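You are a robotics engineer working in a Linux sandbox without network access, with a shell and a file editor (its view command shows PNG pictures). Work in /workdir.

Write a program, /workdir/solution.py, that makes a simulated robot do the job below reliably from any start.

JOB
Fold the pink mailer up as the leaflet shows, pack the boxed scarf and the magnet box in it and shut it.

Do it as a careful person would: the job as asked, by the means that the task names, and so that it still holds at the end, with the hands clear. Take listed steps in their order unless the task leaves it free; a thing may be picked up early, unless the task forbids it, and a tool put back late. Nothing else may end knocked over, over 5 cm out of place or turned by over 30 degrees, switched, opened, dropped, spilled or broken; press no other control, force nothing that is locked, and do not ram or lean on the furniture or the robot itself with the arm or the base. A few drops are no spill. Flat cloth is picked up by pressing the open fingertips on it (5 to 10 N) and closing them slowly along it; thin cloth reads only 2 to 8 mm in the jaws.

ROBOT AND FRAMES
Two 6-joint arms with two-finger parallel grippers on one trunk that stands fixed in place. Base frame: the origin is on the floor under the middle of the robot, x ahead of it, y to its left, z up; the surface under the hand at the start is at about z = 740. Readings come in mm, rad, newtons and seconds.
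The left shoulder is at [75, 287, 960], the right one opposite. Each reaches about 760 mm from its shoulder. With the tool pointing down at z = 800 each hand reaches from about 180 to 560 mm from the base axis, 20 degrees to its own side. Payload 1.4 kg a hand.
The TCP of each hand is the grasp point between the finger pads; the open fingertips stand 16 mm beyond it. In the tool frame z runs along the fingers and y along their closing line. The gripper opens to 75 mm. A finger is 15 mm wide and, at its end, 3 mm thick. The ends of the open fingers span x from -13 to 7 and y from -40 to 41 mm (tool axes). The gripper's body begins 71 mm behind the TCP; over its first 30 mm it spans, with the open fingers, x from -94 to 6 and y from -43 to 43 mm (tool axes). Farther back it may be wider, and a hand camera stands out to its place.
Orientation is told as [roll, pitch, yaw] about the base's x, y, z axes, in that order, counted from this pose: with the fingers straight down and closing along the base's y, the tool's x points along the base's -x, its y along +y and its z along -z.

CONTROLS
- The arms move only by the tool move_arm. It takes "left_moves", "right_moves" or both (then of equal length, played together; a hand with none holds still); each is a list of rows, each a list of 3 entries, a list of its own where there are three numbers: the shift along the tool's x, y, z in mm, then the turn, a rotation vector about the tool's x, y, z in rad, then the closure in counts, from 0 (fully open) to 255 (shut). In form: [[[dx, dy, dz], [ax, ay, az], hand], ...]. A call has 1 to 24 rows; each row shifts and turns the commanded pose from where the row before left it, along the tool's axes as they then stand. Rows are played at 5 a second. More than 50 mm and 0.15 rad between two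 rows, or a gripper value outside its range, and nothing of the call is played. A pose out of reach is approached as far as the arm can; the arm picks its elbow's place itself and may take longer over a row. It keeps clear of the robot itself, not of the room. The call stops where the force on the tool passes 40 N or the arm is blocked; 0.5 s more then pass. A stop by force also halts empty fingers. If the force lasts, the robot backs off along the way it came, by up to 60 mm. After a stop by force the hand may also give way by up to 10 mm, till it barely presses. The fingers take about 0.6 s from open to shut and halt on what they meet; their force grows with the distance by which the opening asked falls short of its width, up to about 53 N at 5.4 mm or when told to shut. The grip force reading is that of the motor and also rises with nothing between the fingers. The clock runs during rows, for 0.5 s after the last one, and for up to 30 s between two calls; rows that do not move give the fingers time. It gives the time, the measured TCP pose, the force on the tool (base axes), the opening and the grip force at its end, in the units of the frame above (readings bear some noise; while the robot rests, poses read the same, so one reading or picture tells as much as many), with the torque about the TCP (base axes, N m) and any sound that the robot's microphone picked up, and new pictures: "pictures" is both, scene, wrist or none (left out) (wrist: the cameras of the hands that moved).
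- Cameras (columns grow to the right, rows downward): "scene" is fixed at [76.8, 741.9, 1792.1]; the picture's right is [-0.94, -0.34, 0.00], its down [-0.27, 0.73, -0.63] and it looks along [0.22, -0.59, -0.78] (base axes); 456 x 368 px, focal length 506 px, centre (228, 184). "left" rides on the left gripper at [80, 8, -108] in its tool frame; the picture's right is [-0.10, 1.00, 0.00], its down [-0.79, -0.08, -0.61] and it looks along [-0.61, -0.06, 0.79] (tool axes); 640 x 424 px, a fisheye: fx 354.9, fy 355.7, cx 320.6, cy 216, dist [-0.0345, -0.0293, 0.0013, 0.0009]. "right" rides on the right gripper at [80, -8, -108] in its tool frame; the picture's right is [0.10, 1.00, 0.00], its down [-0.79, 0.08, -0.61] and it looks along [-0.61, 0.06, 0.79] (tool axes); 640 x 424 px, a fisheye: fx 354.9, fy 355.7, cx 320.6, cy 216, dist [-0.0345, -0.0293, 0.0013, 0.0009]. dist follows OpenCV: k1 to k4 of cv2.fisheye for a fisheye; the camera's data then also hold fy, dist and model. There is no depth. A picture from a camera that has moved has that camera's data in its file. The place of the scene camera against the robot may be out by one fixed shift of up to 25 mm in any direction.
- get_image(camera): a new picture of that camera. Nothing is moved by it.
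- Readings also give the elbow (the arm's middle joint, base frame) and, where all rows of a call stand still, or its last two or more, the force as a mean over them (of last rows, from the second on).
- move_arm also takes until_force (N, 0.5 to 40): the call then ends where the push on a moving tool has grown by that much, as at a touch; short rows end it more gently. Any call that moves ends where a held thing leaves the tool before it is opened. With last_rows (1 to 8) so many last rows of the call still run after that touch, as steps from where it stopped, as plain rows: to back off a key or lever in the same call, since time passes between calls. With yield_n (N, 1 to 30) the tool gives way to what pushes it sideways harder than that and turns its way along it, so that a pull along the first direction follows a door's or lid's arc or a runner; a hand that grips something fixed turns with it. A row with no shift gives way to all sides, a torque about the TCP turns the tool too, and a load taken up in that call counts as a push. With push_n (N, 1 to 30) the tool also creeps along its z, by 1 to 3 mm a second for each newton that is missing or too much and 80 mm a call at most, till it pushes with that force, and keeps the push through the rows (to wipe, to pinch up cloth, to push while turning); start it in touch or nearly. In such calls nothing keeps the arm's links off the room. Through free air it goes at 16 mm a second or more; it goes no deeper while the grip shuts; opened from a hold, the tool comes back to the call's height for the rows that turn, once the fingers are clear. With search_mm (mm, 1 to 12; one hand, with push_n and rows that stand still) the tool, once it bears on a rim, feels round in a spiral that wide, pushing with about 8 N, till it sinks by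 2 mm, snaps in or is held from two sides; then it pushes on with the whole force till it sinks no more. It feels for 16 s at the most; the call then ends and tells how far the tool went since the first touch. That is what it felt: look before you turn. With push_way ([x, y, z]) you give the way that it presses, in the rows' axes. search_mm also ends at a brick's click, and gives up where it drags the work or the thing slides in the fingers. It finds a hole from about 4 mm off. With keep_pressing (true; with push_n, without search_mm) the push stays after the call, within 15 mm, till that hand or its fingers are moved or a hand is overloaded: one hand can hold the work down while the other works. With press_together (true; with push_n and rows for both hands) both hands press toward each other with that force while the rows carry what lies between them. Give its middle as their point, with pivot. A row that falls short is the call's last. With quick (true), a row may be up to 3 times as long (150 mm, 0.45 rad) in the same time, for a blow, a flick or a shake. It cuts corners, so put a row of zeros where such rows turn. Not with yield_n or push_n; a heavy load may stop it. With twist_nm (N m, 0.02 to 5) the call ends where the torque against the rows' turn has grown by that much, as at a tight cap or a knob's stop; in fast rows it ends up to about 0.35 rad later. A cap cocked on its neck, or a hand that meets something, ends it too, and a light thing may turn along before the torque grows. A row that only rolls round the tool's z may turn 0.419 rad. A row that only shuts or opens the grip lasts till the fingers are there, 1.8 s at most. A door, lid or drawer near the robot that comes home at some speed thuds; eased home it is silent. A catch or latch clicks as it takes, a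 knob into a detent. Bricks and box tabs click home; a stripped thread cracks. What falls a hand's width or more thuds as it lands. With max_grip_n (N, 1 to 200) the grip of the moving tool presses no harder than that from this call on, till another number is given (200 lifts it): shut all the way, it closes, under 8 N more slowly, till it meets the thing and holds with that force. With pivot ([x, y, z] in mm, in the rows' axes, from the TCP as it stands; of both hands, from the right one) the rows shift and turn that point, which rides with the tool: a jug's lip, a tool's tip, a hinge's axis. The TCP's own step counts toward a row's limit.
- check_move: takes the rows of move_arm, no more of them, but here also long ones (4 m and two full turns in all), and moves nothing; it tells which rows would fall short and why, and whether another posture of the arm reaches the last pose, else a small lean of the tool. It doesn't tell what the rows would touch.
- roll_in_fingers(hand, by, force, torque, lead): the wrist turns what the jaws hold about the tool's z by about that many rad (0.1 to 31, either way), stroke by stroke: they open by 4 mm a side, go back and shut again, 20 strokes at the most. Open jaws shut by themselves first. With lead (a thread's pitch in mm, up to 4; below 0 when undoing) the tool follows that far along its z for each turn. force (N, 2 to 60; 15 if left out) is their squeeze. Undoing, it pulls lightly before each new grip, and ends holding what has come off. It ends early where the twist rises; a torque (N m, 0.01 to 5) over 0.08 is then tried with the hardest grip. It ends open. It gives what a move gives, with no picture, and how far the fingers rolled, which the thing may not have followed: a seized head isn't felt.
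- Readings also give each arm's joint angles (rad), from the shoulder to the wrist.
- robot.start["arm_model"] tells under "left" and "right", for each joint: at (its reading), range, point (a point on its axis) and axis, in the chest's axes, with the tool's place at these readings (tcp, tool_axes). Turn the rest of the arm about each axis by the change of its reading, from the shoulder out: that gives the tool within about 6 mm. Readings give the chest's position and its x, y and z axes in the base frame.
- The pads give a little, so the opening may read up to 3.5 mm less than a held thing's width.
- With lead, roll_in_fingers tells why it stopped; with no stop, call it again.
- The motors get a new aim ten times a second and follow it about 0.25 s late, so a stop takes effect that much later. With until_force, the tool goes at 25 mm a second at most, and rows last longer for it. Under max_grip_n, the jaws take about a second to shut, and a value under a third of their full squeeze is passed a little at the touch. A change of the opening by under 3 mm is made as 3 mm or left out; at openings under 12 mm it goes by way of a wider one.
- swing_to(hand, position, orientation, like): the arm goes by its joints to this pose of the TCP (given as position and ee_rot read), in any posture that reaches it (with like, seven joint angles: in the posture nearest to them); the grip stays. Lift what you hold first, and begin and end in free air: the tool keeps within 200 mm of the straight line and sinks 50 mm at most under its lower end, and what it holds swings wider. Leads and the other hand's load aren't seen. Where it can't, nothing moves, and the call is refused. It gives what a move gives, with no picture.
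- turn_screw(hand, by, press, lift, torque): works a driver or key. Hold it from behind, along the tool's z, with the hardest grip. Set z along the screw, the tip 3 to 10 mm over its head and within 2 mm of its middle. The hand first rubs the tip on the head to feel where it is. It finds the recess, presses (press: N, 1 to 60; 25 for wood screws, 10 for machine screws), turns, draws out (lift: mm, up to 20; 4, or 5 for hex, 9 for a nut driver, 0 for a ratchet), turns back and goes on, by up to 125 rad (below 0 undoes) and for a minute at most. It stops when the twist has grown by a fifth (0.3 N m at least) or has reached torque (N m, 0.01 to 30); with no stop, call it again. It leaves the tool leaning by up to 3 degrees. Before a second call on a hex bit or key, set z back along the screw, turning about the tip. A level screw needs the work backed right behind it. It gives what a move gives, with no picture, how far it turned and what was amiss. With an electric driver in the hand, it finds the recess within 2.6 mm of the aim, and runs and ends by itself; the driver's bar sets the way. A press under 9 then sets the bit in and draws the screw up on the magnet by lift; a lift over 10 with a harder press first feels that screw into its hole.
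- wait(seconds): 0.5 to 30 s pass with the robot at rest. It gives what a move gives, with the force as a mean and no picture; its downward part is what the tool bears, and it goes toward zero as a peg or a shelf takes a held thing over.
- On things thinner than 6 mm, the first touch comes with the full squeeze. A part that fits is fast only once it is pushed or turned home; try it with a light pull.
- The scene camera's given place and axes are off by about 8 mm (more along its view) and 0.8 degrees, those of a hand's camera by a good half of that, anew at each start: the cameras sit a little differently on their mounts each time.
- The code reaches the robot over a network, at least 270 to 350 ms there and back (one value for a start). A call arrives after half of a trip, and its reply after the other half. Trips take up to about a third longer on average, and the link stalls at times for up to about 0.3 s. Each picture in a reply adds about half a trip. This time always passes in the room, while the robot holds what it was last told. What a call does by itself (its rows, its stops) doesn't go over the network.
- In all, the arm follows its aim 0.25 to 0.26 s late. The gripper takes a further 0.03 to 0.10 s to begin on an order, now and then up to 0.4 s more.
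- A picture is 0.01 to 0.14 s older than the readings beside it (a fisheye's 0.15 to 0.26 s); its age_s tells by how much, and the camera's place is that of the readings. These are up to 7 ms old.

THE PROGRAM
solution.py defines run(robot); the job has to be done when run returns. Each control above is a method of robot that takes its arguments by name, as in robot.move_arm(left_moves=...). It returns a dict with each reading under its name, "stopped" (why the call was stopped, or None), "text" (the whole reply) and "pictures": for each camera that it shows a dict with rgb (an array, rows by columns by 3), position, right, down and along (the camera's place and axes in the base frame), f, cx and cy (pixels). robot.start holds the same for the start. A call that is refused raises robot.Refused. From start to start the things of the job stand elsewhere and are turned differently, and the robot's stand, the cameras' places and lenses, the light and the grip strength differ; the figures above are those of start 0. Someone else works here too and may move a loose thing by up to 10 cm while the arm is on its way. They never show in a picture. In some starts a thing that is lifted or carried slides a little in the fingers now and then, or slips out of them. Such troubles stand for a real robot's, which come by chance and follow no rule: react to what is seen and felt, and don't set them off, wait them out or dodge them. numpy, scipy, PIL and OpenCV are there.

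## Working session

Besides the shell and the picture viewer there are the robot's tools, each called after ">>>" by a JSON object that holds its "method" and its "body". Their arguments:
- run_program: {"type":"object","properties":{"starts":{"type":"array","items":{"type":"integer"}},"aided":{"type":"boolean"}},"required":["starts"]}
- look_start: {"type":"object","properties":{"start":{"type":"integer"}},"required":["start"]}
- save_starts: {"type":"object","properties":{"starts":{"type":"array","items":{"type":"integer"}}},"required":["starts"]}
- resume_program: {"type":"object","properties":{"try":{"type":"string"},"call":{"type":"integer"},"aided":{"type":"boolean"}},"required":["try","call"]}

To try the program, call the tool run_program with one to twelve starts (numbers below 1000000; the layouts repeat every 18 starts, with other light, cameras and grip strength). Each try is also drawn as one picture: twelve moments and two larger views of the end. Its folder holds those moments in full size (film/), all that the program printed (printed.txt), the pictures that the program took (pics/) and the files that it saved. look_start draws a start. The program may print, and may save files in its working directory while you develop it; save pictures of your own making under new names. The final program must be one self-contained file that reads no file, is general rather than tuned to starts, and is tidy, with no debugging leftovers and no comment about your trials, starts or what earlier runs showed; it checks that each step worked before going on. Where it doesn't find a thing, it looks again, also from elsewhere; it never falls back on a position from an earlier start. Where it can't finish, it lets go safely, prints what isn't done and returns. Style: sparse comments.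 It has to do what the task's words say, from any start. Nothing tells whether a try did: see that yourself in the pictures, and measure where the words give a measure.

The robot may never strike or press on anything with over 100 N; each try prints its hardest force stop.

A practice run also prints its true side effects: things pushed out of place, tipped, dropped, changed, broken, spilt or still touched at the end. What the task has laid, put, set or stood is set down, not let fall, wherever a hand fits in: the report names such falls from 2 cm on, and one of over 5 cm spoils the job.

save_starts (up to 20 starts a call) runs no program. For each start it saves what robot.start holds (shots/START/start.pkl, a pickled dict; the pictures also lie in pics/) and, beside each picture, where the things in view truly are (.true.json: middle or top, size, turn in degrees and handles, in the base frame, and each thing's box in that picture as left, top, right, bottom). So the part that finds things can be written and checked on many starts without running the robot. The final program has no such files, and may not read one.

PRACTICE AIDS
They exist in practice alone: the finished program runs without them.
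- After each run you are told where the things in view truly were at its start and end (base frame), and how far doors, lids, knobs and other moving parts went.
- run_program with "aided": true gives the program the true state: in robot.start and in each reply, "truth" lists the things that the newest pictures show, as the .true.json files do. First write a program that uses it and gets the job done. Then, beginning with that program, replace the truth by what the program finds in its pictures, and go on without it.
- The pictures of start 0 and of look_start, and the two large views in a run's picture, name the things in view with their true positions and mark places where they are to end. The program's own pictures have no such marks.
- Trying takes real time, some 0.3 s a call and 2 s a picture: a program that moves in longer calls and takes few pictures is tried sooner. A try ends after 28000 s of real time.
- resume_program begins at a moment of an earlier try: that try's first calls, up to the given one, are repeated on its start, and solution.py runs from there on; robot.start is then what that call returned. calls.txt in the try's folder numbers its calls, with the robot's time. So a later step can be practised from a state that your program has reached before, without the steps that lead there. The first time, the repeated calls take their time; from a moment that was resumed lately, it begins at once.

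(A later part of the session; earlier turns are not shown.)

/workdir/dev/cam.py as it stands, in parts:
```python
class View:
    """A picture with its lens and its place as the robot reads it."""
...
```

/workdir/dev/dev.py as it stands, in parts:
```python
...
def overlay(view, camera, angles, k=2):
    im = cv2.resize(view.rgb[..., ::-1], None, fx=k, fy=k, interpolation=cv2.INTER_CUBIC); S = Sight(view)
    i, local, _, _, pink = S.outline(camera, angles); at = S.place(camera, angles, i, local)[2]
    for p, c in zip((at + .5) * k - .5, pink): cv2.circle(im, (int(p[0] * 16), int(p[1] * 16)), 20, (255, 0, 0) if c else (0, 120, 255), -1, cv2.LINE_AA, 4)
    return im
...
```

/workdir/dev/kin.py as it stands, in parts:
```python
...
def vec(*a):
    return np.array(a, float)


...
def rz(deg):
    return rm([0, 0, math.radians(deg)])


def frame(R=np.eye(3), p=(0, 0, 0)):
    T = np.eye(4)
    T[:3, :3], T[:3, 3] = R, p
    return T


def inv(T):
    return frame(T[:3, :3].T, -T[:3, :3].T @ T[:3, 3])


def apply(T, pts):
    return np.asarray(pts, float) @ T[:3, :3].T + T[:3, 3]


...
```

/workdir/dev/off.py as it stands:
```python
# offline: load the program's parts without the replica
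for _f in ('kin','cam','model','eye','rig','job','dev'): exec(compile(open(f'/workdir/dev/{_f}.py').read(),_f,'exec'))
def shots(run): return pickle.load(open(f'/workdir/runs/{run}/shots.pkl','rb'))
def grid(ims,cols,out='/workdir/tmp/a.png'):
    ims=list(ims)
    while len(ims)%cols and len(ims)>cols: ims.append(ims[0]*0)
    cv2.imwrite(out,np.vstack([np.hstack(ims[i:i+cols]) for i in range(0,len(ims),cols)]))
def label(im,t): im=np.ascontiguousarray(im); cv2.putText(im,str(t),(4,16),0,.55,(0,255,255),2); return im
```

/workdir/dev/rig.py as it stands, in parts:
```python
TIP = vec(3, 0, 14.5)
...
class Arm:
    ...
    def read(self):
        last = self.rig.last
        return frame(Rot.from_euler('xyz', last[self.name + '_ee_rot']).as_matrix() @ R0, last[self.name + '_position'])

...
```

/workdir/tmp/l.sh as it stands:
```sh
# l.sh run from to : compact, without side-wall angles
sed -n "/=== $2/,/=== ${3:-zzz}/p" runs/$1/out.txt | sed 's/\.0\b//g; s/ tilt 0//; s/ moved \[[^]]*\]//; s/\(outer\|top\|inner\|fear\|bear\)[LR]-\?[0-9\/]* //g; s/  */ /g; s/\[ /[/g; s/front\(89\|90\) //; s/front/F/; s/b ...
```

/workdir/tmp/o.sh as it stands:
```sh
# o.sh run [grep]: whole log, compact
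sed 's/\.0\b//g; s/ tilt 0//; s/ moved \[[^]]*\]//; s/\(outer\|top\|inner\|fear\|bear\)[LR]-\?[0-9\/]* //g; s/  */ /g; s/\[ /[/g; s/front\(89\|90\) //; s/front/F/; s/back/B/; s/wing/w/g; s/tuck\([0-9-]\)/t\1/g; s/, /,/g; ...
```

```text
truly, parts that move: pink mailer right inner wall turns from 90 (shut) to 0 (open) degrees: 0 at the start, 0 to 0 on the way, 0 at the end; pink mailer right outer wall turns from 90 (shut) to 0 (open) degrees: -0 at the start, -0 to -0 on the way, 0 at the end; pink mailer left outer wall turns from 90 (shut) to 0 (open) degrees: -0 at the start, -0 to -0 on the way, 0 at the end; pink mailer right wall top turns from 90 (shut) to 0 (open) degrees: 0 at the start, 0 to 0 on the way, -0 at the end; pink mailer left wall top turns from 90 (shut) to 0 (open) degrees: 0 at the start, -0.1 to 0 on the way, -0.1 at the end; pink mailer left front ear turns from 90 (shut) to 0 (open) degrees: -0 at the start, -0 to -0 on the way, 0 at the end; pink mailer right front ear turns from 90 (shut) to 0 (open) degrees: -0 at the start, -0 to -0 on the way, 0 at the end; pink mailer left inner wall turns from 90 (shut) to 0 (open) degrees: 0 at the start, 0 to 0.1 on the way, 0.1 at the end

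start 33: the program ran to its end; ended at 1104 s after 554 calls; force stops 1, the hardest at 40 N; side effects: none; picture: runs/043_start33/film.png
truly, at the start (base frame, mm): pink mailer middle [431.0, 20.0, 741.0], turned -90.0 degrees; boxed scarf middle [498.0, 335.0, 749.0], turned -117.0 degrees; pink mailer inside top [435.0, 20.0, 743.0], turned -90.0 degrees; magnet box middle [469.0, -305.0, 748.0], turned -101.0 degrees; pink mailer right front ear middle [348.0, -89.0, 741.0], turned to -0.0 degrees (shut 90.0, open 0.0); pink mailer left front ear middle [348.0, 129.0, 741.0], turned to -0.0 degrees (shut 90.0, open 0.0); pink mailer front wall middle [347.0, 20.0, 741.0], turned to 0.0 degrees (shut 90.0, open 0.0); pink mailer right outer wall middle [431.0, -99.0, 741.0], turned to -0.0 degrees (shut 90.0, open 0.0); pink mailer right wall top middle [431.0, -133.0, 741.0], turned to 0.0 degrees (shut 90.0, open 0.0); pink mailer left outer wall middle [431.0, 139.0, 741.0], turned to -0.0 degrees (shut 90.0, open 0.0); pink mailer right inner wall middle [431.0, -166.0, 741.0], turned to 0.0 degrees (shut 90.0, open 0.0); pink mailer left wall top middle [431.0, 173.0, 741.0], turned to 0.0 degrees (shut 90.0, open 0.0); pink mailer left inner wall middle [431.0, 206.0, 741.0], turned to 0.0 degrees (shut 90.0, open 0.0); pink mailer right back ear middle [514.0, -89.0, 741.0], turned to 0.0 degrees (shut 90.0, open 0.0); pink mailer left back ear middle [514.0, 129.0, 741.0], turned to 0.0 degrees (shut 90.0, open 0.0); pink mailer back wall middle [516.0, 20.0, 741.0], turned to -0.0 degrees (shut 90.0, open 0.0)
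truly, at the end (base frame, mm): pink mailer right wall top middle [407.0, -71.0, 802.0], turned to 92.0 degrees (shut 90.0, open 0.0); pink mailer left wall top middle [403.0, 100.0, 802.0], turned to 90.8 degrees (shut 90.0, open 0.0); pink mailer right outer wall middle [407.0, -74.0, 772.0], turned to 89.6 degrees (shut 90.0, open 0.0); pink mailer right inner wall middle [407.0, -67.0, 772.0], turned to 87.3 degrees (shut 90.0, open 0.0); pink mailer right lid wing middle [407.0, -62.0, 778.0], turned to 92.3 degrees (shut 90.0, open 0.0); pink mailer left outer wall middle [403.0, 103.0, 772.0], turned to 89.5 degrees (shut 90.0, open 0.0); pink mailer left inner wall middle [403.0, 96.0, 772.0], turned to 88.6 degrees (shut 90.0, open 0.0); pink mailer left lid wing middle [404.0, 91.0, 778.0], turned to 91.9 degrees (shut 90.0, open 0.0); pink mailer lid middle [405.0, 14.0, 800.0], turned to 91.4 degrees (shut 90.0, open 0.0); pink mailer front wall middle [351.0, 13.0, 772.0], turned to 89.3 degrees (shut 90.0, open 0.0); pink mailer tuck flap middle [354.0, 13.0, 771.0], turned to 88.2 degrees (shut 90.0, open 0.0); pink mailer back wall middle [458.0, 15.0, 772.0], turned to 91.0 degrees (shut 90.0, open 0.0)
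truly, parts that move: pink mailer right front ear turns from 90 (shut) to 0 (open) degrees: -0 at the start, -35.1 to 159.8 on the way, 89.6 at the end; pink mailer left front ear turns from 90 (shut) to 0 (open) degrees: -0 at the start, -44.3 to 157.3 on the way, 89.5 at the end; pink mailer front wall turns from 90 (shut) to 0 (open) degrees: 0 at the start, 0 to 150.8 on the way, 89.3 at the end; pink mailer right outer wall turns from 90 (shut) to 0 (open) degrees: -0 at the start, -0.8 to 90.4 on the way, 89.6 at the end; pink mailer right wall top turns from 90 (shut) to 0 (open) degrees: 0 at the start, -0.1 to 99 on the way, 92 at the end; pink mailer left outer wall turns from 90 (shut) to 0 (open) degrees: -0 at the start, -0 to 90.4 on the way, 89.5 at the end; pink mailer right inner wall turns from 90 (shut) to 0 (open) degrees: 0 at the start, -0.8 to 110.5 on the way, 87.3 at the end; pink mailer left wall top turns from 90 (shut) to 0 (open) degrees: 0 at the start, 0 to 98.8 on the way, 90.8 at the end

start 35: the program ran to its end; ended at 1149 s after 591 calls; force stops 1, the hardest at 40 N; side effects: none; picture: runs/043_start35/film.png
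truly, at the start (base frame, mm): pink mailer middle [431.0, 20.0, 741.0], turned -90.0 degrees; boxed scarf middle [457.0, 341.0, 749.0], turned -82.0 degrees; pink mailer inside top [435.0, 20.0, 743.0], turned -90.0 degrees; magnet box middle [488.0, -309.0, 748.0], turned -91.0 degrees; pink mailer left inner wall middle [431.0, 206.0, 741.0], turned to 0.0 degrees (shut 90.0, open 0.0); pink mailer right inner wall middle [431.0, -166.0, 741.0], turned to 0.0 degrees (shut 90.0, open 0.0); pink mailer left wall top middle [431.0, 173.0, 741.0], turned to 0.0 degrees (shut 90.0, open 0.0); pink mailer left front ear middle [348.0, 129.0, 741.0], turned to -0.0 degrees (shut 90.0, open 0.0); pink mailer right wall top middle [431.0, -133.0, 741.0], turned to 0.0 degrees (shut 90.0, open 0.0)
truly, at the end (base frame, mm): pink mailer left wall top middle [399.0, 90.0, 803.0], turned to 83.2 degrees (shut 90.0, open 0.0); pink mailer right wall top middle [401.0, -81.0, 803.0], turned to 88.3 degrees (shut 90.0, open 0.0); pink mailer left outer wall middle [398.0, 93.0, 772.0], turned to 89.6 degrees (shut 90.0, open 0.0); pink mailer left inner wall middle [399.0, 86.0, 773.0], turned to 96.0 degrees (shut 90.0, open 0.0); pink mailer right outer wall middle [401.0, -84.0, 772.0], turned to 89.5 degrees (shut 90.0, open 0.0); pink mailer right inner wall middle [401.0, -77.0, 773.0], turned to 91.0 degrees (shut 90.0, open 0.0); pink mailer right lid wing middle [402.0, -71.0, 778.0], turned to 93.9 degrees (shut 90.0, open 0.0); pink mailer lid middle [400.0, 5.0, 800.0], turned to 91.5 degrees (shut 90.0, open 0.0); pink mailer front wall middle [345.0, 4.0, 772.0], turned to 89.4 degrees (shut 90.0, open 0.0)
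truly, parts that move: pink mailer left inner wall turns from 90 (shut) to 0 (open) degrees: 0 at the start, -0.9 to 111.5 on the way, 96 at the end; pink mailer right inner wall turns from 90 (shut) to 0 (open) degrees: 0 at the start, -0.9 to 110.3 on the way, 91 at the end; pink mailer left wall top turns from 90 (shut) to 0 (open) degrees: 0 at the start, 0 to 98 on the way, 83.2 at the end; pink mailer left front ear turns from 90 (shut) to 0 (open) degrees: -0 at the start, -43.5 to 163.1 on the way, 89.5 at the end; pink mailer right wall top turns from 90 (shut) to 0 (open) degrees: 0 at the start, -0.1 to 99 on the way, 88.3 at the end; pink mailer left outer wall turns from 90 (shut) to 0 (open) degrees: -0 at the start, -0 to 90.3 on the way, 89.6 at the end; pink mailer right outer wall turns from 90 (shut) to 0 (open) degrees: -0 at the start, -0 to 90.5 on the way, 89.5 at the end; pink mailer right front ear turns from 90 (shut) to 0 (open) degrees: -0 at the start, -34.1 to 156.7 on the way, 89.5 at the end

start 30: the program ran to its end; ended at 1130 s after 584 calls; force stops 0; side effects: none; picture: runs/043_start30/film.png
truly, at the start (base frame, mm): pink mailer middle [481.0, -30.0, 741.0], turned -90.0 degrees; boxed scarf middle [518.0, 343.0, 749.0], turned -65.0 degrees; pink mailer inside top [485.0, -30.0, 743.0], turned -90.0 degrees; magnet box middle [527.0, -358.0, 748.0], turned -98.0 degrees; pink mailer right inner wall middle [481.0, -216.0, 741.0], turned to 0.0 degrees (shut 90.0, open 0.0)
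truly, at the end (base frame, mm): boxed scarf middle [400.0, -1.0, 752.0], turned -89.0 degrees; pink mailer inside top [401.0, 1.0, 743.0], turned -89.0 degrees; magnet box middle [402.0, 0.0, 769.0], turned -89.0 degrees; pink mailer left wall top middle [395.0, 86.0, 802.0], turned to 92.0 degrees (shut 90.0, open 0.0); pink mailer right wall top middle [399.0, -84.0, 803.0], turned to 85.0 degrees (shut 90.0, open 0.0); pink mailer left outer wall middle [395.0, 89.0, 772.0], turned to 89.6 degrees (shut 90.0, open 0.0); pink mailer right outer wall middle [399.0, -88.0, 772.0], turned to 89.6 degrees (shut 90.0, open 0.0); pink mailer left inner wall middle [395.0, 82.0, 772.0], turned to 87.3 degrees (shut 90.0, open 0.0); pink mailer right inner wall middle [399.0, -81.0, 773.0], turned to 94.3 degrees (shut 90.0, open 0.0); pink mailer left lid wing middle [397.0, 75.0, 778.0], turned to 96.2 degrees (shut 90.0, open 0.0); pink mailer right lid wing middle [400.0, -74.0, 778.0], turned to 95.2 degrees (shut 90.0, open 0.0); pink mailer lid middle [398.0, 1.0, 800.0], turned to 91.4 degrees (shut 90.0, open 0.0); pink mailer front wall middle [343.0, 0.0, 772.0], turned to 89.3 degrees (shut 90.0, open 0.0); pink mailer tuck flap middle [346.0, 0.0, 771.0], turned to 88.2 degrees (shut 90.0, open 0.0); pink mailer back wall middle [451.0, 2.0, 772.0], turned to 91.0 degrees (shut 90.0, open 0.0)
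truly, parts that move: pink mailer right inner wall turns from 90 (shut) to 0 (open) degrees: 0 at the start, -1.6 to 110.7 on the way, 94.3 at the end; pink mailer right outer wall turns from 90 (shut) to 0 (open) degrees: -0 at the start, -0 to 90.4 on the way, 89.6 at the end; pink mailer right wall top turns from 90 (shut) to 0 (open) degrees: 0 at the start, -0.3 to 98.8 on the way, 85 at the end; pink mailer left outer wall turns from 90 (shut) to 0 (open) degrees: -0 at the start, -0 to 90.4 on the way, 89.6 at the end; pink mailer right front ear turns from 90 (shut) to 0 (open) degrees: -0 at the start, -43.3 to 167.1 on the way, 89.5 at the end; pink mailer left front ear turns from 90 (shut) to 0 (open) degrees: -0 at the start, -33.9 to 159.5 on the way, 89.7 at the end; pink mailer left wall top turns from 90 (shut) to 0 (open) degrees: 0 at the start, -0.1 to 98.7 on the way, 92 at the end; pink mailer left inner wall turns from 90 (shut) to 0 (open) degrees: 0 at the start, -0.7 to 110.1 on the way, 87.3 at the end

start 34: the program ran to its end; ended at 1143 s after 615 calls; force stops 0; side effects: none; picture: runs/043_start34/film.png
truly, at the start (base frame, mm): pink mailer middle [481.0, -80.0, 741.0], turned -90.0 degrees; boxed scarf middle [524.0, 275.0, 749.0], turned -91.0 degrees; pink mailer inside top [485.0, -80.0, 743.0], turned -90.0 degrees; magnet box middle [534.0, -398.0, 748.0], turned -88.0 degrees; pink mailer right front ear middle [398.0, -189.0, 741.0], turned to -0.0 degrees (shut 90.0, open 0.0); pink mailer front wall middle [397.0, -80.0, 741.0], turned to 0.0 degrees (shut 90.0, open 0.0); pink mailer right outer wall middle [481.0, -199.0, 741.0], turned to -0.0 degrees (shut 90.0, open 0.0); pink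 mailer right wall top middle [481.0, -233.0, 741.0], turned to 0.0 degrees (shut 90.0, open 0.0); pink mailer right inner wall middle [481.0, -266.0, 741.0], turned to 0.0 degrees (shut 90.0, open 0.0); pink mailer left front ear middle [398.0, 29.0, 741.0], turned to -0.0 degrees (shut 90.0, open 0.0); pink mailer right back ear middle [564.0, -188.0, 741.0], turned to 0.0 degrees (shut 90.0, open 0.0); pink mailer left outer wall middle [481.0, 39.0, 741.0], turned to -0.0 degrees (shut 90.0, open 0.0); pink mailer back wall middle [566.0, -80.0, 741.0], turned to -0.0 degrees (shut 90.0, open 0.0); pink mailer left wall top middle [481.0, 73.0, 741.0], turned to 0.0 degrees (shut 90.0, open 0.0); pink mailer left inner wall middle [481.0, 106.0, 741.0], turned to 0.0 degrees (shut 90.0, open 0.0); pink mailer left back ear middle [564.0, 29.0, 741.0], turned to 0.0 degrees (shut 90.0, open 0.0)
truly, at the end (base frame, mm): boxed scarf middle [407.0, -19.0, 752.0], turned -87.0 degrees; pink mailer inside top [407.0, -17.0, 743.0], turned -87.0 degrees; magnet box middle [412.0, -27.0, 769.0], turned -87.0 degrees; pink mailer right wall top middle [407.0, -102.0, 803.0], turned to 84.0 degrees (shut 90.0, open 0.0); pink mailer left wall top middle [399.0, 68.0, 803.0], turned to 85.8 degrees (shut 90.0, open 0.0); pink mailer right outer wall middle [407.0, -106.0, 772.0], turned to 89.6 degrees (shut 90.0, open 0.0); pink mailer left outer wall middle [399.0, 71.0, 772.0], turned to 89.6 degrees (shut 90.0, open 0.0); pink mailer right inner wall middle [407.0, -99.0, 773.0], turned to 95.3 degrees (shut 90.0, open 0.0); pink mailer right lid wing middle [408.0, -93.0, 778.0], turned to 92.5 degrees (shut 90.0, open 0.0); pink mailer left inner wall middle [399.0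, 64.0, 773.0], turned to 93.5 degrees (shut 90.0, open 0.0); pink mailer left lid wing middle [401.0, 58.0, 778.0], turned to 94.3 degrees (shut 90.0, open 0.0); pink mailer lid middle [404.0, -17.0, 800.0], turned to 91.2 degrees (shut 90.0, open 0.0); pink mailer front wall middle [349.0, -20.0, 772.0], turned to 89.4 degrees (shut 90.0, open 0.0); pink mailer tuck flap middle [352.0, -20.0, 771.0], turned to 88.3 degrees (shut 90.0, open 0.0); pink mailer back wall middle [457.0, -15.0, 772.0], turned to 91.0 degrees (shut 90.0, open 0.0)
truly, parts that move: pink mailer right front ear turns from 90 (shut) to 0 (open) degrees: -0 at the start, -46.2 to 156 on the way, 89.5 at the end; pink mailer front wall turns from 90 (shut) to 0 (open) degrees: 0 at the start, -5.1 to 151.4 on the way, 89.4 at the end; pink mailer right outer wall turns from 90 (shut) to 0 (open) degrees: -0 at the start, -0.3 to 90.4 on the way, 89.6 at the end; pink mailer right wall top turns from 90 (shut) to 0 (open) degrees: 0 at the start, -0.1 to 98.6 on the way, 84 at the end; pink mailer right inner wall turns from 90 (shut) to 0 (open) degrees: 0 at the start, -1.6 to 109.5 on the way, 95.3 at the end; pink mailer left front ear turns from 90 (shut) to 0 (open) degrees: -0 at the start, -35.6 to 160.5 on the way, 89.5 at the end; pink mailer right back ear turns from 90 (shut) to 0 (open) degrees: 0 at the start, -13.3 to 151.4 on the way, 89.5 at the end; pink mailer left outer wall turns from 90 (shut) to 0 (open) degrees: -0 at the start, -0 to 90.5 on the way, 89.6 at the end

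start 20: the program ran to its end; ended at 1118 s after 560 calls; force stops 0; side effects: none; picture: runs/043_start20/film.png
truly, at the start (base frame, mm): pink mailer middle [381.0, -30.0, 741.0], turned -90.0 degrees; boxed scarf middle [441.0, 331.0, 749.0], turned -101.0 degrees; pink mailer inside top [385.0, -30.0, 743.0], turned -90.0 degrees; magnet box middle [411.0, -353.0, 748.0], turned -110.0 degrees; pink mailer left front ear middle [298.0, 79.0, 741.0], turned to -0.0 degrees (shut 90.0, open 0.0); pink mailer right front ear middle [298.0, -139.0, 741.0], turned to -0.0 degrees (shut 90.0, open 0.0); pink mailer right outer wall middle [381.0, -149.0, 741.0], turned to -0.0 degrees (shut 90.0, open 0.0); pink mailer right wall top middle [381.0, -183.0, 741.0], turned to 0.0 degrees (shut 90.0, open 0.0); pink mailer right inner wall middle [381.0, -216.0, 741.0], turned to 0.0 degrees (shut 90.0, open 0.0); pink mailer left outer wall middle [381.0, 89.0, 741.0], turned to -0.0 degrees (shut 90.0, open 0.0); pink mailer front wall middle [297.0, -30.0, 741.0], turned to 0.0 degrees (shut 90.0, open 0.0); pink mailer left wall top middle [381.0, 123.0, 741.0], turned to 0.0 degrees (shut 90.0, open 0.0); pink mailer left inner wall middle [381.0, 156.0, 741.0], turned to 0.0 degrees (shut 90.0, open 0.0); pink mailer right back ear middle [464.0, -139.0, 741.0], turned to 0.0 degrees (shut 90.0, open 0.0); pink mailer left back ear middle [464.0, 79.0, 741.0], turned to 0.0 degrees (shut 90.0, open 0.0); pink mailer back wall middle [466.0, -30.0, 741.0], turned to -0.0 degrees (shut 90.0, open 0.0)
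truly, at the end (base frame, mm): pink mailer middle [398.0, 7.0, 741.0], turned -91.0 degrees; boxed scarf middle [403.0, 14.0, 752.0], turned -91.0 degrees; pink mailer inside top [402.0, 7.0, 743.0], turned -91.0 degrees; magnet box middle [398.0, 7.0, 769.0], turned -91.0 degrees; pink mailer right wall top middle [397.0, -78.0, 803.0], turned to 88.4 degrees (shut 90.0, open 0.0); pink mailer left wall top middle [399.0, 92.0, 803.0], turned to 87.2 degrees (shut 90.0, open 0.0); pink mailer right outer wall middle [397.0, -82.0, 772.0], turned to 89.5 degrees (shut 90.0, open 0.0); pink mailer left outer wall middle [399.0, 95.0, 772.0], turned to 89.5 degrees (shut 90.0, open 0.0); pink mailer right inner wall middle [397.0, -75.0, 773.0], turned to 90.9 degrees (shut 90.0, open 0.0); pink mailer left inner wall middle [399.0, 88.0, 773.0], turned to 92.1 degrees (shut 90.0, open 0.0); pink mailer left lid wing middle [400.0, 82.0, 778.0], turned to 93.8 degrees (shut 90.0, open 0.0); pink mailer lid middle [398.0, 7.0, 800.0], turned to 91.5 degrees (shut 90.0, open 0.0); pink mailer front wall middle [343.0, 8.0, 772.0], turned to 89.4 degrees (shut 90.0, open 0.0); pink mailer tuck flap middle [346.0, 7.0, 771.0], turned to 88.1 degrees (shut 90.0, open 0.0); pink mailer back wall middle [451.0, 6.0, 772.0], turned to 91.0 degrees (shut 90.0, open 0.0)
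truly, parts that move: pink mailer left front ear turns from 90 (shut) to 0 (open) degrees: -0 at the start, -36 to 152.6 on the way, 89.5 at the end; pink mailer right front ear turns from 90 (shut) to 0 (open) degrees: -0 at the start, -45 to 166.8 on the way, 89.5 at the end; pink mailer right outer wall turns from 90 (shut) to 0 (open) degrees: -0 at the start, -0 to 90.4 on the way, 89.5 at the end; pink mailer right wall top turns from 90 (shut) to 0 (open) degrees: 0 at the start, 0 to 98.9 on the way, 88.4 at the end; pink mailer right inner wall turns from 90 (shut) to 0 (open) degrees: 0 at the start, -1.1 to 110.7 on the way, 90.9 at the end; pink mailer left outer wall turns from 90 (shut) to 0 (open) degrees: -0 at the start, -0.1 to 90.5 on the way, 89.5 at the end; pink mailer front wall turns from 90 (shut) to 0 (open) degrees: 0 at the start, 0 to 151 on the way, 89.4 at the end; pink mailer left wall top turns from 90 (shut) to 0 (open) degrees: 0 at the start, -0.1 to 99.1 on the way, 87.2 at the end

start 25: the program ran to its end; ended at 1108 s after 575 calls; force stops 1, the hardest at 40 N; side effects: none; picture: runs/043_start25/film.png
truly, at the start (base frame, mm): pink mailer middle [381.0, -130.0, 741.0], turned -90.0 degrees; boxed scarf middle [431.0, 229.0, 749.0], turned -64.0 degrees; pink mailer inside top [385.0, -130.0, 743.0], turned -90.0 degrees; magnet box middle [430.0, -450.0, 748.0], turned -90.0 degrees; pink mailer left front ear middle [298.0, -21.0, 741.0], turned to -0.0 degrees (shut 90.0, open 0.0); pink mailer left wall top middle [381.0, 23.0, 741.0], turned to 0.0 degrees (shut 90.0, open 0.0); pink mailer left outer wall middle [381.0, -11.0, 741.0], turned to -0.0 degrees (shut 90.0, open 0.0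); pink mailer left inner wall middle [381.0, 56.0, 741.0], turned to 0.0 degrees (shut 90.0, open 0.0); pink mailer front wall middle [297.0, -130.0, 741.0], turned to 0.0 degrees (shut 90.0, open 0.0); pink mailer left back ear middle [464.0, -21.0, 741.0], turned to 0.0 degrees (shut 90.0, open 0.0); pink mailer back wall middle [466.0, -130.0, 741.0], turned to -0.0 degrees (shut 90.0, open 0.0); pink mailer right front ear middle [298.0, -239.0, 741.0], turned to -0.0 degrees (shut 90.0, open 0.0); pink mailer right inner wall middle [381.0, -316.0, 741.0], turned to 0.0 degrees (shut 90.0, open 0.0); pink mailer left lid wing middle [549.0, -30.0, 741.0], turned to 0.0 degrees (shut 90.0, open 0.0); pink mailer right outer wall middle [381.0, -249.0, 741.0], turned to -0.0 degrees (shut 90.0, open 0.0); pink mailer right wall top middle [381.0, -283.0, 741.0], turned to 0.0 degrees (shut 90.0, open 0.0)
truly, at the end (base frame, mm): pink mailer middle [401.0, -9.0, 741.0], turned -92.0 degrees; boxed scarf middle [406.0, -8.0, 752.0], turned -91.0 degrees; pink mailer inside top [405.0, -9.0, 743.0], turned -92.0 degrees; magnet box middle [401.0, -9.0, 769.0], turned -94.0 degrees; pink mailer left wall top middle [404.0, 77.0, 802.0], turned to 92.9 degrees (shut 90.0, open 0.0); pink mailer right wall top middle [398.0, -94.0, 803.0], turned to 86.3 degrees (shut 90.0, open 0.0); pink mailer left outer wall middle [404.0, 80.0, 772.0], turned to 89.6 degrees (shut 90.0, open 0.0); pink mailer left inner wall middle [404.0, 73.0, 772.0], turned to 86.4 degrees (shut 90.0, open 0.0); pink mailer left lid wing middle [405.0, 66.0, 778.0], turned to 95.6 degrees (shut 90.0, open 0.0); pink mailer right outer wall middle [398.0, -97.0, 772.0], turned to 89.6 degrees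 (shut 90.0, open 0.0); pink mailer right inner wall middle [398.0, -90.0, 773.0], turned to 93.0 degrees (shut 90.0, open 0.0); pink mailer lid middle [402.0, -9.0, 800.0], turned to 91.5 degrees (shut 90.0, open 0.0); pink mailer front wall middle [347.0, -7.0, 772.0], turned to 89.4 degrees (shut 90.0, open 0.0); pink mailer tuck flap middle [350.0, -7.0, 771.0], turned to 88.1 degrees (shut 90.0, open 0.0); pink mailer back wall middle [455.0, -11.0, 772.0], turned to 91.0 degrees (shut 90.0, open 0.0)
truly, parts that move: pink mailer left front ear turns from 90 (shut) to 0 (open) degrees: -0 at the start, -33.8 to 159.6 on the way, 89.5 at the end; pink mailer left wall top turns from 90 (shut) to 0 (open) degrees: 0 at the start, 0 to 98.8 on the way, 92.9 at the end; pink mailer left outer wall turns from 90 (shut) to 0 (open) degrees: -0 at the start, -0.3 to 90.4 on the way, 89.6 at the end; pink mailer left inner wall turns from 90 (shut) to 0 (open) degrees: 0 at the start, -0.8 to 110.3 on the way, 86.4 at the end; pink mailer front wall turns from 90 (shut) to 0 (open) degrees: 0 at the start, 0 to 150.3 on the way, 89.4 at the end; pink mailer left back ear turns from 90 (shut) to 0 (open) degrees: 0 at the start, -28.3 to 158.1 on the way, 89.5 at the end; pink mailer back wall turns from 90 (shut) to 0 (open) degrees: -0 at the start, -0 to 148.6 on the way, 91 at the end; pink mailer right front ear turns from 90 (shut) to 0 (open) degrees: -0 at the start, -42.3 to 162.6 on the way, 89.5 at the end
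```

```bash
cd /workdir; grep -E "RAISED|WITHDRAW|GAVE" runs/043_*/out.txt | sed 's/runs\/043_//; s/\/out.txt//' | sed 's/\(outer\|top\|inner\|fear\|bear\)[LR]-\?[0-9\/]* //g' | cut -c1-200; echo; W=190 sh tmp/o.sh 043_start32 | head -50; echo; W=190 sh tmp/l.sh 043_start24 second_side | head -40
```

```text
start24:=== RAISED Trouble('the boxed scarf is nowhere to be seen') ['pack_scarf', 'pack', 'pick', 'search']
start24:=== WITHDRAW 405 front90 back89 wingR-18 lid-19 M [399.0, 32.0] 2 tilt 0
start24:=== RAISED Trouble('the boxed scarf is nowhere to be seen') ['pack_scarf', 'pack', 'pick', 'search']
start24:=== WITHDRAW 446 front90 back89 wingR-18 lid-19 M [399.0, 32.0] 2 tilt 0
start24:=== RAISED Trouble('the boxed scarf is nowhere to be seen') ['pack_scarf', 'pack', 'pick', 'search']
start24:=== WITHDRAW 487 front90 back89 wingR-18 lid-19 M [399.0, 32.0] 2 tilt 0
start24:=== GAVE UP pack the boxed scarf
start29:=== RAISED Trouble('a side wall could not be gripped') ['fold_flaps', 'steady', 'take_wall']
start29:=== WITHDRAW 561 front90 back90 wingL102 lid-17 M [417.0, -11.0] -1 tilt 13
start32:=== RAISED Trouble('the mailer is not where it was') ['back_wall', 'hold', 'see']
start32:=== WITHDRAW 31  M [381.0, -27.0] -3 tilt 0
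start32:=== RAISED Trouble('the mailer is not where it was') ['back_wall', 'hold', 'see']
start32:=== WITHDRAW 47  M [381.0, -27.0] -3 tilt 0
start32:=== WITHDRAW 63  M [381.0, -27.0] -3 tilt 0
start32:=== GAVE UP raise the back wall

locate [490.5 -27. ] 1 M [481,-30] 0
 10 l look 274/382 tip [-22.1 112.5 109.7] M [481,-30] 0 e[490. -27.] 2
 11 r look 275/384 tip [-16.1 108.1 109.3] M [481,-30] 0 e[487. -28.] 1
 13 l look 270/313 tip [58.1 183.4 21.9] M [481,-30] 0 e[490. -27.] 0
 16 r look 258/324 tip [61.7 184.5 22.7] M [481,-30] 0 e[492. -31.] 1
 26 l look 294/388 tip [70.1 203.5 67.3] M [381,-27] -3 e[397. -22.] -2
 27 r look 218/399 tip [83.8 205.9 69.3] M [381,-27] -3 e[397. -28.] -2
=== survey call 28 t 39 
 31 r look 147/358 NOTFOUND tip [-9.9 42.9 20.8] M [381,-27] -3 e[397. -28.] -2
=== RAISED Trouble('the mailer is not where it was') ['B_wall','hold','see']
Trying to raise the B wall: the mailer is not where it was
=== WITHDRAW 31 M [381,-27] -3
 40 l look 179/360 tip [1.8 185.7 120.9] M [381,-27] -3 e[397. -19.] -2
 43 r look 194/386 tip [2.7 183.1 116.4] M [381,-27] -3 e[395. -25.] -2
 47 r look 138/312 NOTFOUND tip [-10.8 42.4 21.2] M [381,-27] -3 e[395. -25.] -2
=== RAISED Trouble('the mailer is not where it was') ['B_wall','hold','see']
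Trying to raise the B wall: the mailer is not where it was
=== WITHDRAW 47 M [381,-27] -3
 56 l look 160/381 NOTFOUND tip [-0.8 193.1 119.3] M [381,-27] -3 e[395. -25.] -2
 58 l look 144/422 NOTFOUND tip [-37.8 212.4 167.8] M [381,-27] -3 e[395. -25.] -2
locate [378.6 -27.8] -1 M [381,-27] -3
 63 l look 94/432 NOTFOUND tip [-72.3 148.9 190.8] M [381,-27] -3 e[379. -28.] -1
Trying to raise the B wall: the mailer is not to be seen
=== WITHDRAW 63 M [381,-27] -3
=== GAVE UP raise the B wall

=== second_side call 336 t 679 B89 wR-18 lid-20
 340 l look 220/248 WRONG tip [-37. 89.3 81.7] B89 wR-18 lid-20 M [441,32] -5 e[442. 22.] -5
 345 l wall held tip [-31.1 84. 46.7] o 8.8 g 53 F [-1,0.3,2] B89 wR-18 lid-20 M [441,31] -5
 353 l look 222/284 WRONG tip [-1.4 186.9 123.3] B89 wR-18 lid-19 M [399,32] 1 e[398. 26.] 0
 356 l find boxed scarf [43.9 345.2 21. ] 68 true [45. 345.3 9. ] 68
 358 l find boxed scarf [45.8 348.6 16.4] 68 true [45. 345.3 9. ] 68
 360 l find boxed scarf [46.6 346.2 15.3] 68 true [45. 345.3 9. ] 68
 365 l gripped tip [46.9 346.1 1.3] o 54.6 g 30 F [1.3,0.4,2.8] B89 wR-18 lid-19 M [399,32] 1
 369 l look 47/102 WRONG tip [7.6 0.6 89.7] B89 wR-18 lid-19 M [399,32] 1 e[397. 23.] 1
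 373 l down tip [3.1 2. 28.9] o 52.5 g 29 F [1,-1,3.4] B89 wR-18 lid-19 M [399,32] 2
 378 l look 101/150 WRONG tip [0.2 -5.7 107.9] B89 wR-18 lid-19 M [399,32] 2 e[398. 26.] 1
 379 l find boxed scarf NONE true [3.8 23.9 41. ] 90 tilt 30
 383 l find boxed scarf NONE true [3.8 23.9 41. ] 90 tilt 30
 386 r find boxed scarf NONE true [3.8 23.9 41. ] 90 tilt 30
 389 l find boxed scarf NONE true [3.8 23.9 41. ] 90 tilt 30
 392 r find boxed scarf NONE true [3.8 23.9 41. ] 90 tilt 30
 395 l find boxed scarf NONE true [3.8 23.9 41. ] 90 tilt 30
 398 r find boxed scarf NONE true [3.8 23.9 41. ] 90 tilt 30
 401 l find boxed scarf NONE true [3.8 23.9 41. ] 90 tilt 30
 404 r find boxed scarf NONE true [3.8 23.9 41. ] 90 tilt 30
=== RAISED Trouble('the boxed scarf is nowhere to be seen') ['pack_scarf','pack','pick','search']
Trying to pack the boxed scarf: the boxed scarf is nowhere to be seen
=== WITHDRAW 405 B89 wR-18 lid-19 M [399,32] 2
 413 r look 236/326 WRONG tip [1. 188.3 115.2] B89 wR-18 lid-19 M [399,32] 2 e[399. 24.] 1
 416 l look 268/344 WRONG tip [2.5 186.5 123.9] B89 wR-18 lid-19 M [399,32] 2 e[398. 27.] 1
 419 l look 60/138 NOTFOUND WRONG F110/90 tip [-1.7 -6.9 111.4] B89 wR-18 lid-19 M [399,32] 2 e[398. 27.] 1
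 420 l find boxed scarf NONE true [3.8 23.9 41. ] 90 tilt 30
 424 l find boxed scarf NONE true [3.8 23.9 41. ] 90 tilt 30
 427 r find boxed scarf NONE true [3.8 23.9 41. ] 90 tilt 30
 430 l find boxed scarf NONE true [3.8 23.9 41. ] 90 tilt 30
 433 r find boxed scarf NONE true [3.8 23.9 41. ] 90 tilt 30
 436 l find boxed scarf NONE true [3.8 23.9 41. ] 90 tilt 30
 439 r find boxed scarf NONE true [3.8 23.9 41. ] 90 tilt 30
 442 l find boxed scarf NONE true [3.8 23.9 41. ] 90 tilt 30
 445 r find boxed scarf NONE true [3.8 23.9 41. ] 90 tilt 30
=== RAISED Trouble('the boxed scarf is nowhere to be seen') ['pack_scarf','pack','pick','search']
Trying to pack the boxed scarf: the boxed scarf is nowhere to be seen
=== WITHDRAW 446 B89 wR-18 lid-19 M [399,32] 2
 454 r look 236/339 WRONG tip [0.8 187.2 116.6] B89 wR-18 lid-19 M [399,32] 2 e[399. 25.] 1
 457 l look 262/338 WRONG tip [2.5 190.1 121.9] B89 wR-18 lid-19 M [399,32] 2 e[399. 27.] 1
```

```bash
cd /workdir && cat dev/pics.py; cat > tmp/t6.py <<'E'
exec(open('/workdir/dev/off.py').read())
ims=[]
for r,ns in (('043_start32',(10,27,31,56)),('043_start24',(360,365,369,373,378))):
    for z in shots(r):
        if z['n'] in ns:
            v=View(z['pic']); im=overlay(v,z['fit']['camera'],z['fit']['angles'],1) if 'fit' in z else v.rgb[...,::-1]
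            ims.append(label(im,f"{r[4:]} {z['n']}"))
grid([cv2.resize(i,(533,353),interpolation=cv2.INTER_AREA) for i in ims],3)
E
python tmp/t6.py
```

```text
# python dev/pics.py run "[n,...]" [overlay]: sheet of saved shots
import sys
exec(open('/workdir/dev/off.py').read())
Z=pickle.load(open(f'/workdir/runs/{sys.argv[1]}/shots.pkl','rb')); want=eval(sys.argv[2]); ims=[]
for z in Z:
    if z['n'] in want:
        im=np.ascontiguousarray(z['pic']['rgb'][...,::-1])
        if len(sys.argv)>3 and 'fit' in z: im=cv2.resize(overlay(View(z['pic']),z['fit']['camera'],z['fit']['angles']),(640,424),interpolation=cv2.INTER_AREA)
        cv2.putText(im,f"{z['n']} {z['arm']} {z.get('note','')[:20]}",(5,20),0,.7,(0,255,255),2); ims.append(cv2.resize(im,(480,318),interpolation=cv2.INTER_AREA))
while len(ims)%3: ims.append(ims[0]*0)
cv2.imwrite('/workdir/tmp/a.png',np.vstack([np.hstack(ims[i:i+3]) for i in range(0,len(ims),3)]))
```

View /workdir/tmp/a.png

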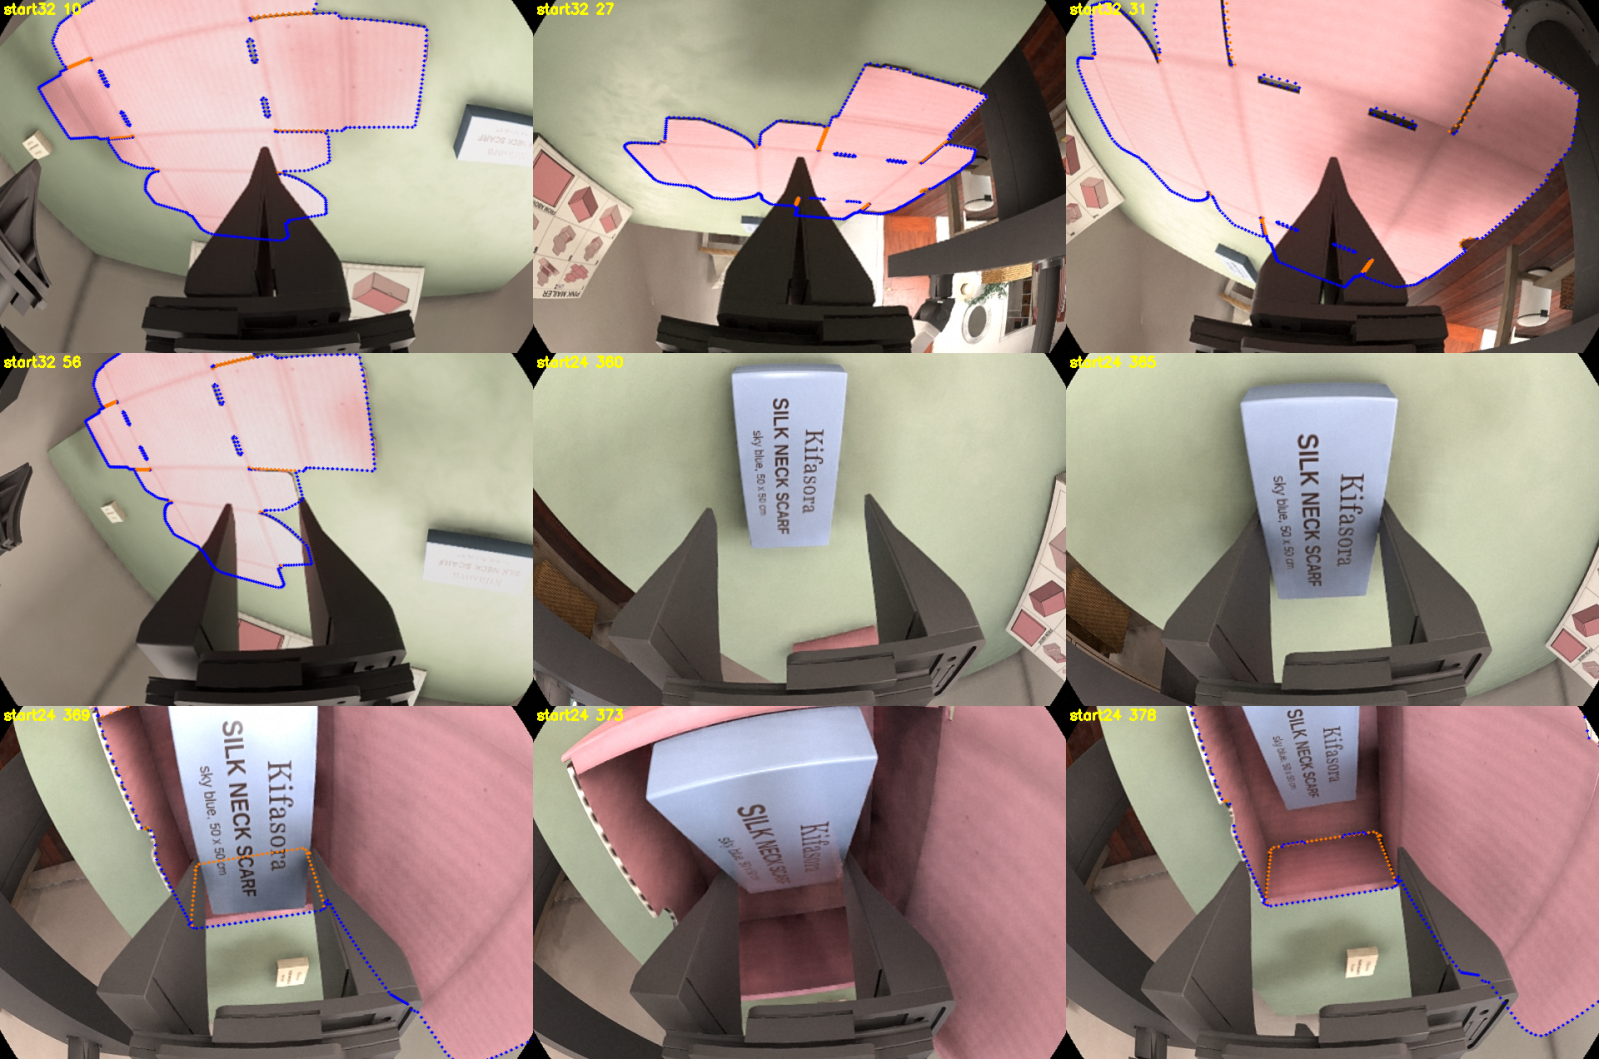

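```bash
cd /workdir && cat > tmp/t7.py <<'E'
exec(open('/workdir/dev/off.py').read())
for r in sorted(glob.glob('/workdir/runs/043_*'))+sorted(glob.glob('/workdir/runs/039_*')):
    S=shots(r.split('/')[-1]); out=[]
    for k,z in enumerate(S):
        if z.get('by',[''])[-1] in ('carry','place') and 43<z['opening']<56:
            name='boxed scarf' if z['opening']>50 else 'magnet box'; t=z['things']; s=1 if z['arm']=='left' else -1
            M=frame(rz(t['pink mailer']['yaw']+90),[*t['pink mailer']['centre'][:2],740]); tip=apply(z['fit']['camera']@inv(z['lens']),TIP)
            out.append(f"{name[:5]} {(apply(inv(M),vec(*t[name]['centre']))-tip)*[1,s,1]} tilt {t[name]['tilt']} {z['fit']['hits'].sum():.0f}/{z['fit']['shown'].sum():.0f}")
    print(r[-11:],' | '.join(out))
E
python tmp/t7.py; grep -i "slid\|slip\|left the tool" runs/043_start24/out.txt runs/043_start24/printed.txt | grep -v " slid [12]" | cut -c1-200 | head; sed -n 364,374p runs/043_start24/calls.txt | cut -c1-200; grep -h "find" runs/043_*/out.txt | grep -v start24 | awk '{print}' | grep -c NONE; grep "NONE" runs/043_*/out.txt | grep -v start24 | cut -c1-150
```

```text
043_start20 boxed [1.8 3.3 6.4] tilt 1 44/44 | magne [-3.   1.   3.2] tilt 2 68/74
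043_start22 boxed [-0.4  1.3  6.5] tilt 1 56/56 | magne [-2.2 -0.2  4.9] tilt 3 43/45
043_start23 boxed [-2.6  1.1  3.8] tilt 2 52/56 | magne [-1.5  2.1  5.8] tilt 3 41/45
043_start24 boxed [ 1.7 21.2 -6.7] tilt 4 47/102
043_start25 boxed [-0.6 -0.6  6. ] tilt 2 42/44 | magne [-2.2  1.   4.4] tilt 2 38/49
043_start26 boxed [-0.7  3.5  6.1] tilt 3 68/85 | magne [-2.  -0.8  4.6] tilt 8 42/57
043_start29 boxed [ 0.8 -8.   5.2] tilt 2 18/50 | magne [-1.5  2.3  5.3] tilt 1 61/66
043_start30 boxed [-0.6 -0.8  4.9] tilt 2 52/66 | magne [-0.2 -0.1  6.5] tilt 2 41/49
043_start32 
043_start33 boxed [-0.4 -1.3  5.6] tilt 3 54/58 | magne [ 0.2 -0.   5.7] tilt 1 41/44
043_start34 boxed [-0.2  1.4  5.2] tilt 1 32/32 | magne [ 4.5  8.4 12. ] tilt 1 38/40
043_start35 boxed [-1.4 -2.   5.2] tilt 1 54/60 | magne [0.5 1.4 4.6] tilt 2 42/44
/039_start0 boxed [-1.4  0.9  5.1] tilt 6 43/69 | magne [-0.8  2.1  6.5] tilt 5 56/66 | boxed [ -2.1  -7.7 -69.9] tilt 0 58/73
/039_start1 boxed [-1.8 -1.1  6.5] tilt 5 35/49 | magne [-0.4  2.6  5.7] tilt 4 50/54 | boxed [ -1.2  -0.5 -62. ] tilt 0 48/50
039_start10 boxed [-1.1  1.7  6.3] tilt 16 64/90 | magne [-1.8  1.2  6.3] tilt 3 53/63 | boxed [  8.8  -3.5 -65.1] tilt 0 59/72
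039_start12 
039_start13 boxed [0.4 0.3 6. ] tilt 4 35/58 | magne [-0.   0.1  6.8] tilt 4 53/68 | boxed [ -1.1  -3.  -64.5] tilt 0 54/57
039_start16 
/039_start2 boxed [-0.1 -0.2  9. ] tilt 4 46/68
/039_start3 boxed [-1.3 -1.9  6.6] tilt 4 40/64 | magne [-0.1  0.7  6.5] tilt 5 42/66 | boxed [  4.6   0.4 -64.1] tilt 0 48/50
/039_start7 boxed [-5.9 29.2 -1.1] tilt 16 46/110
/039_start9 boxed [0.2 8.3 3.8] tilt 5 27/64 | magne [-21.    0.2   2.5] tilt 5 20/70 | boxed [ 14.3 -13.6 -51.3] tilt 0 72/82
runs/043_start24/out.txt:   ! 240 stopped in row 9 (left hand): the held thing left the tool; the commanded pose is now the measured one
364 724.9 s move_arm
365 725.3 s get_image
366 726.9 s move_arm
367 729.7 s move_arm
368 732.4 s move_arm
369 732.8 s get_image
370 734.8 s move_arm
371 737.1 s move_arm
372 738.9 s move_arm
373 739.3 s get_image
374 740.9 s move_arm
32
runs/043_start20/out.txt: 380 r find magnet box NONE true [  29. -381.    8.] 69 tilt 0
runs/043_start34/out.txt: 396 l find boxed scarf NONE true [147.3 321.1   9. ] 87 tilt 0
runs/043_start34/out.txt: 399 r find boxed scarf NONE true [147.3 321.1   9. ] 87 tilt 0
runs/043_start34/out.txt: 433 r find magnet box NONE true [ 133.8 -351.9    8. ] 90 tilt 0
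runs/043_start34/out.txt: 436 l find magnet box NONE true [ 133.8 -351.9    8. ] 90 tilt 0
```

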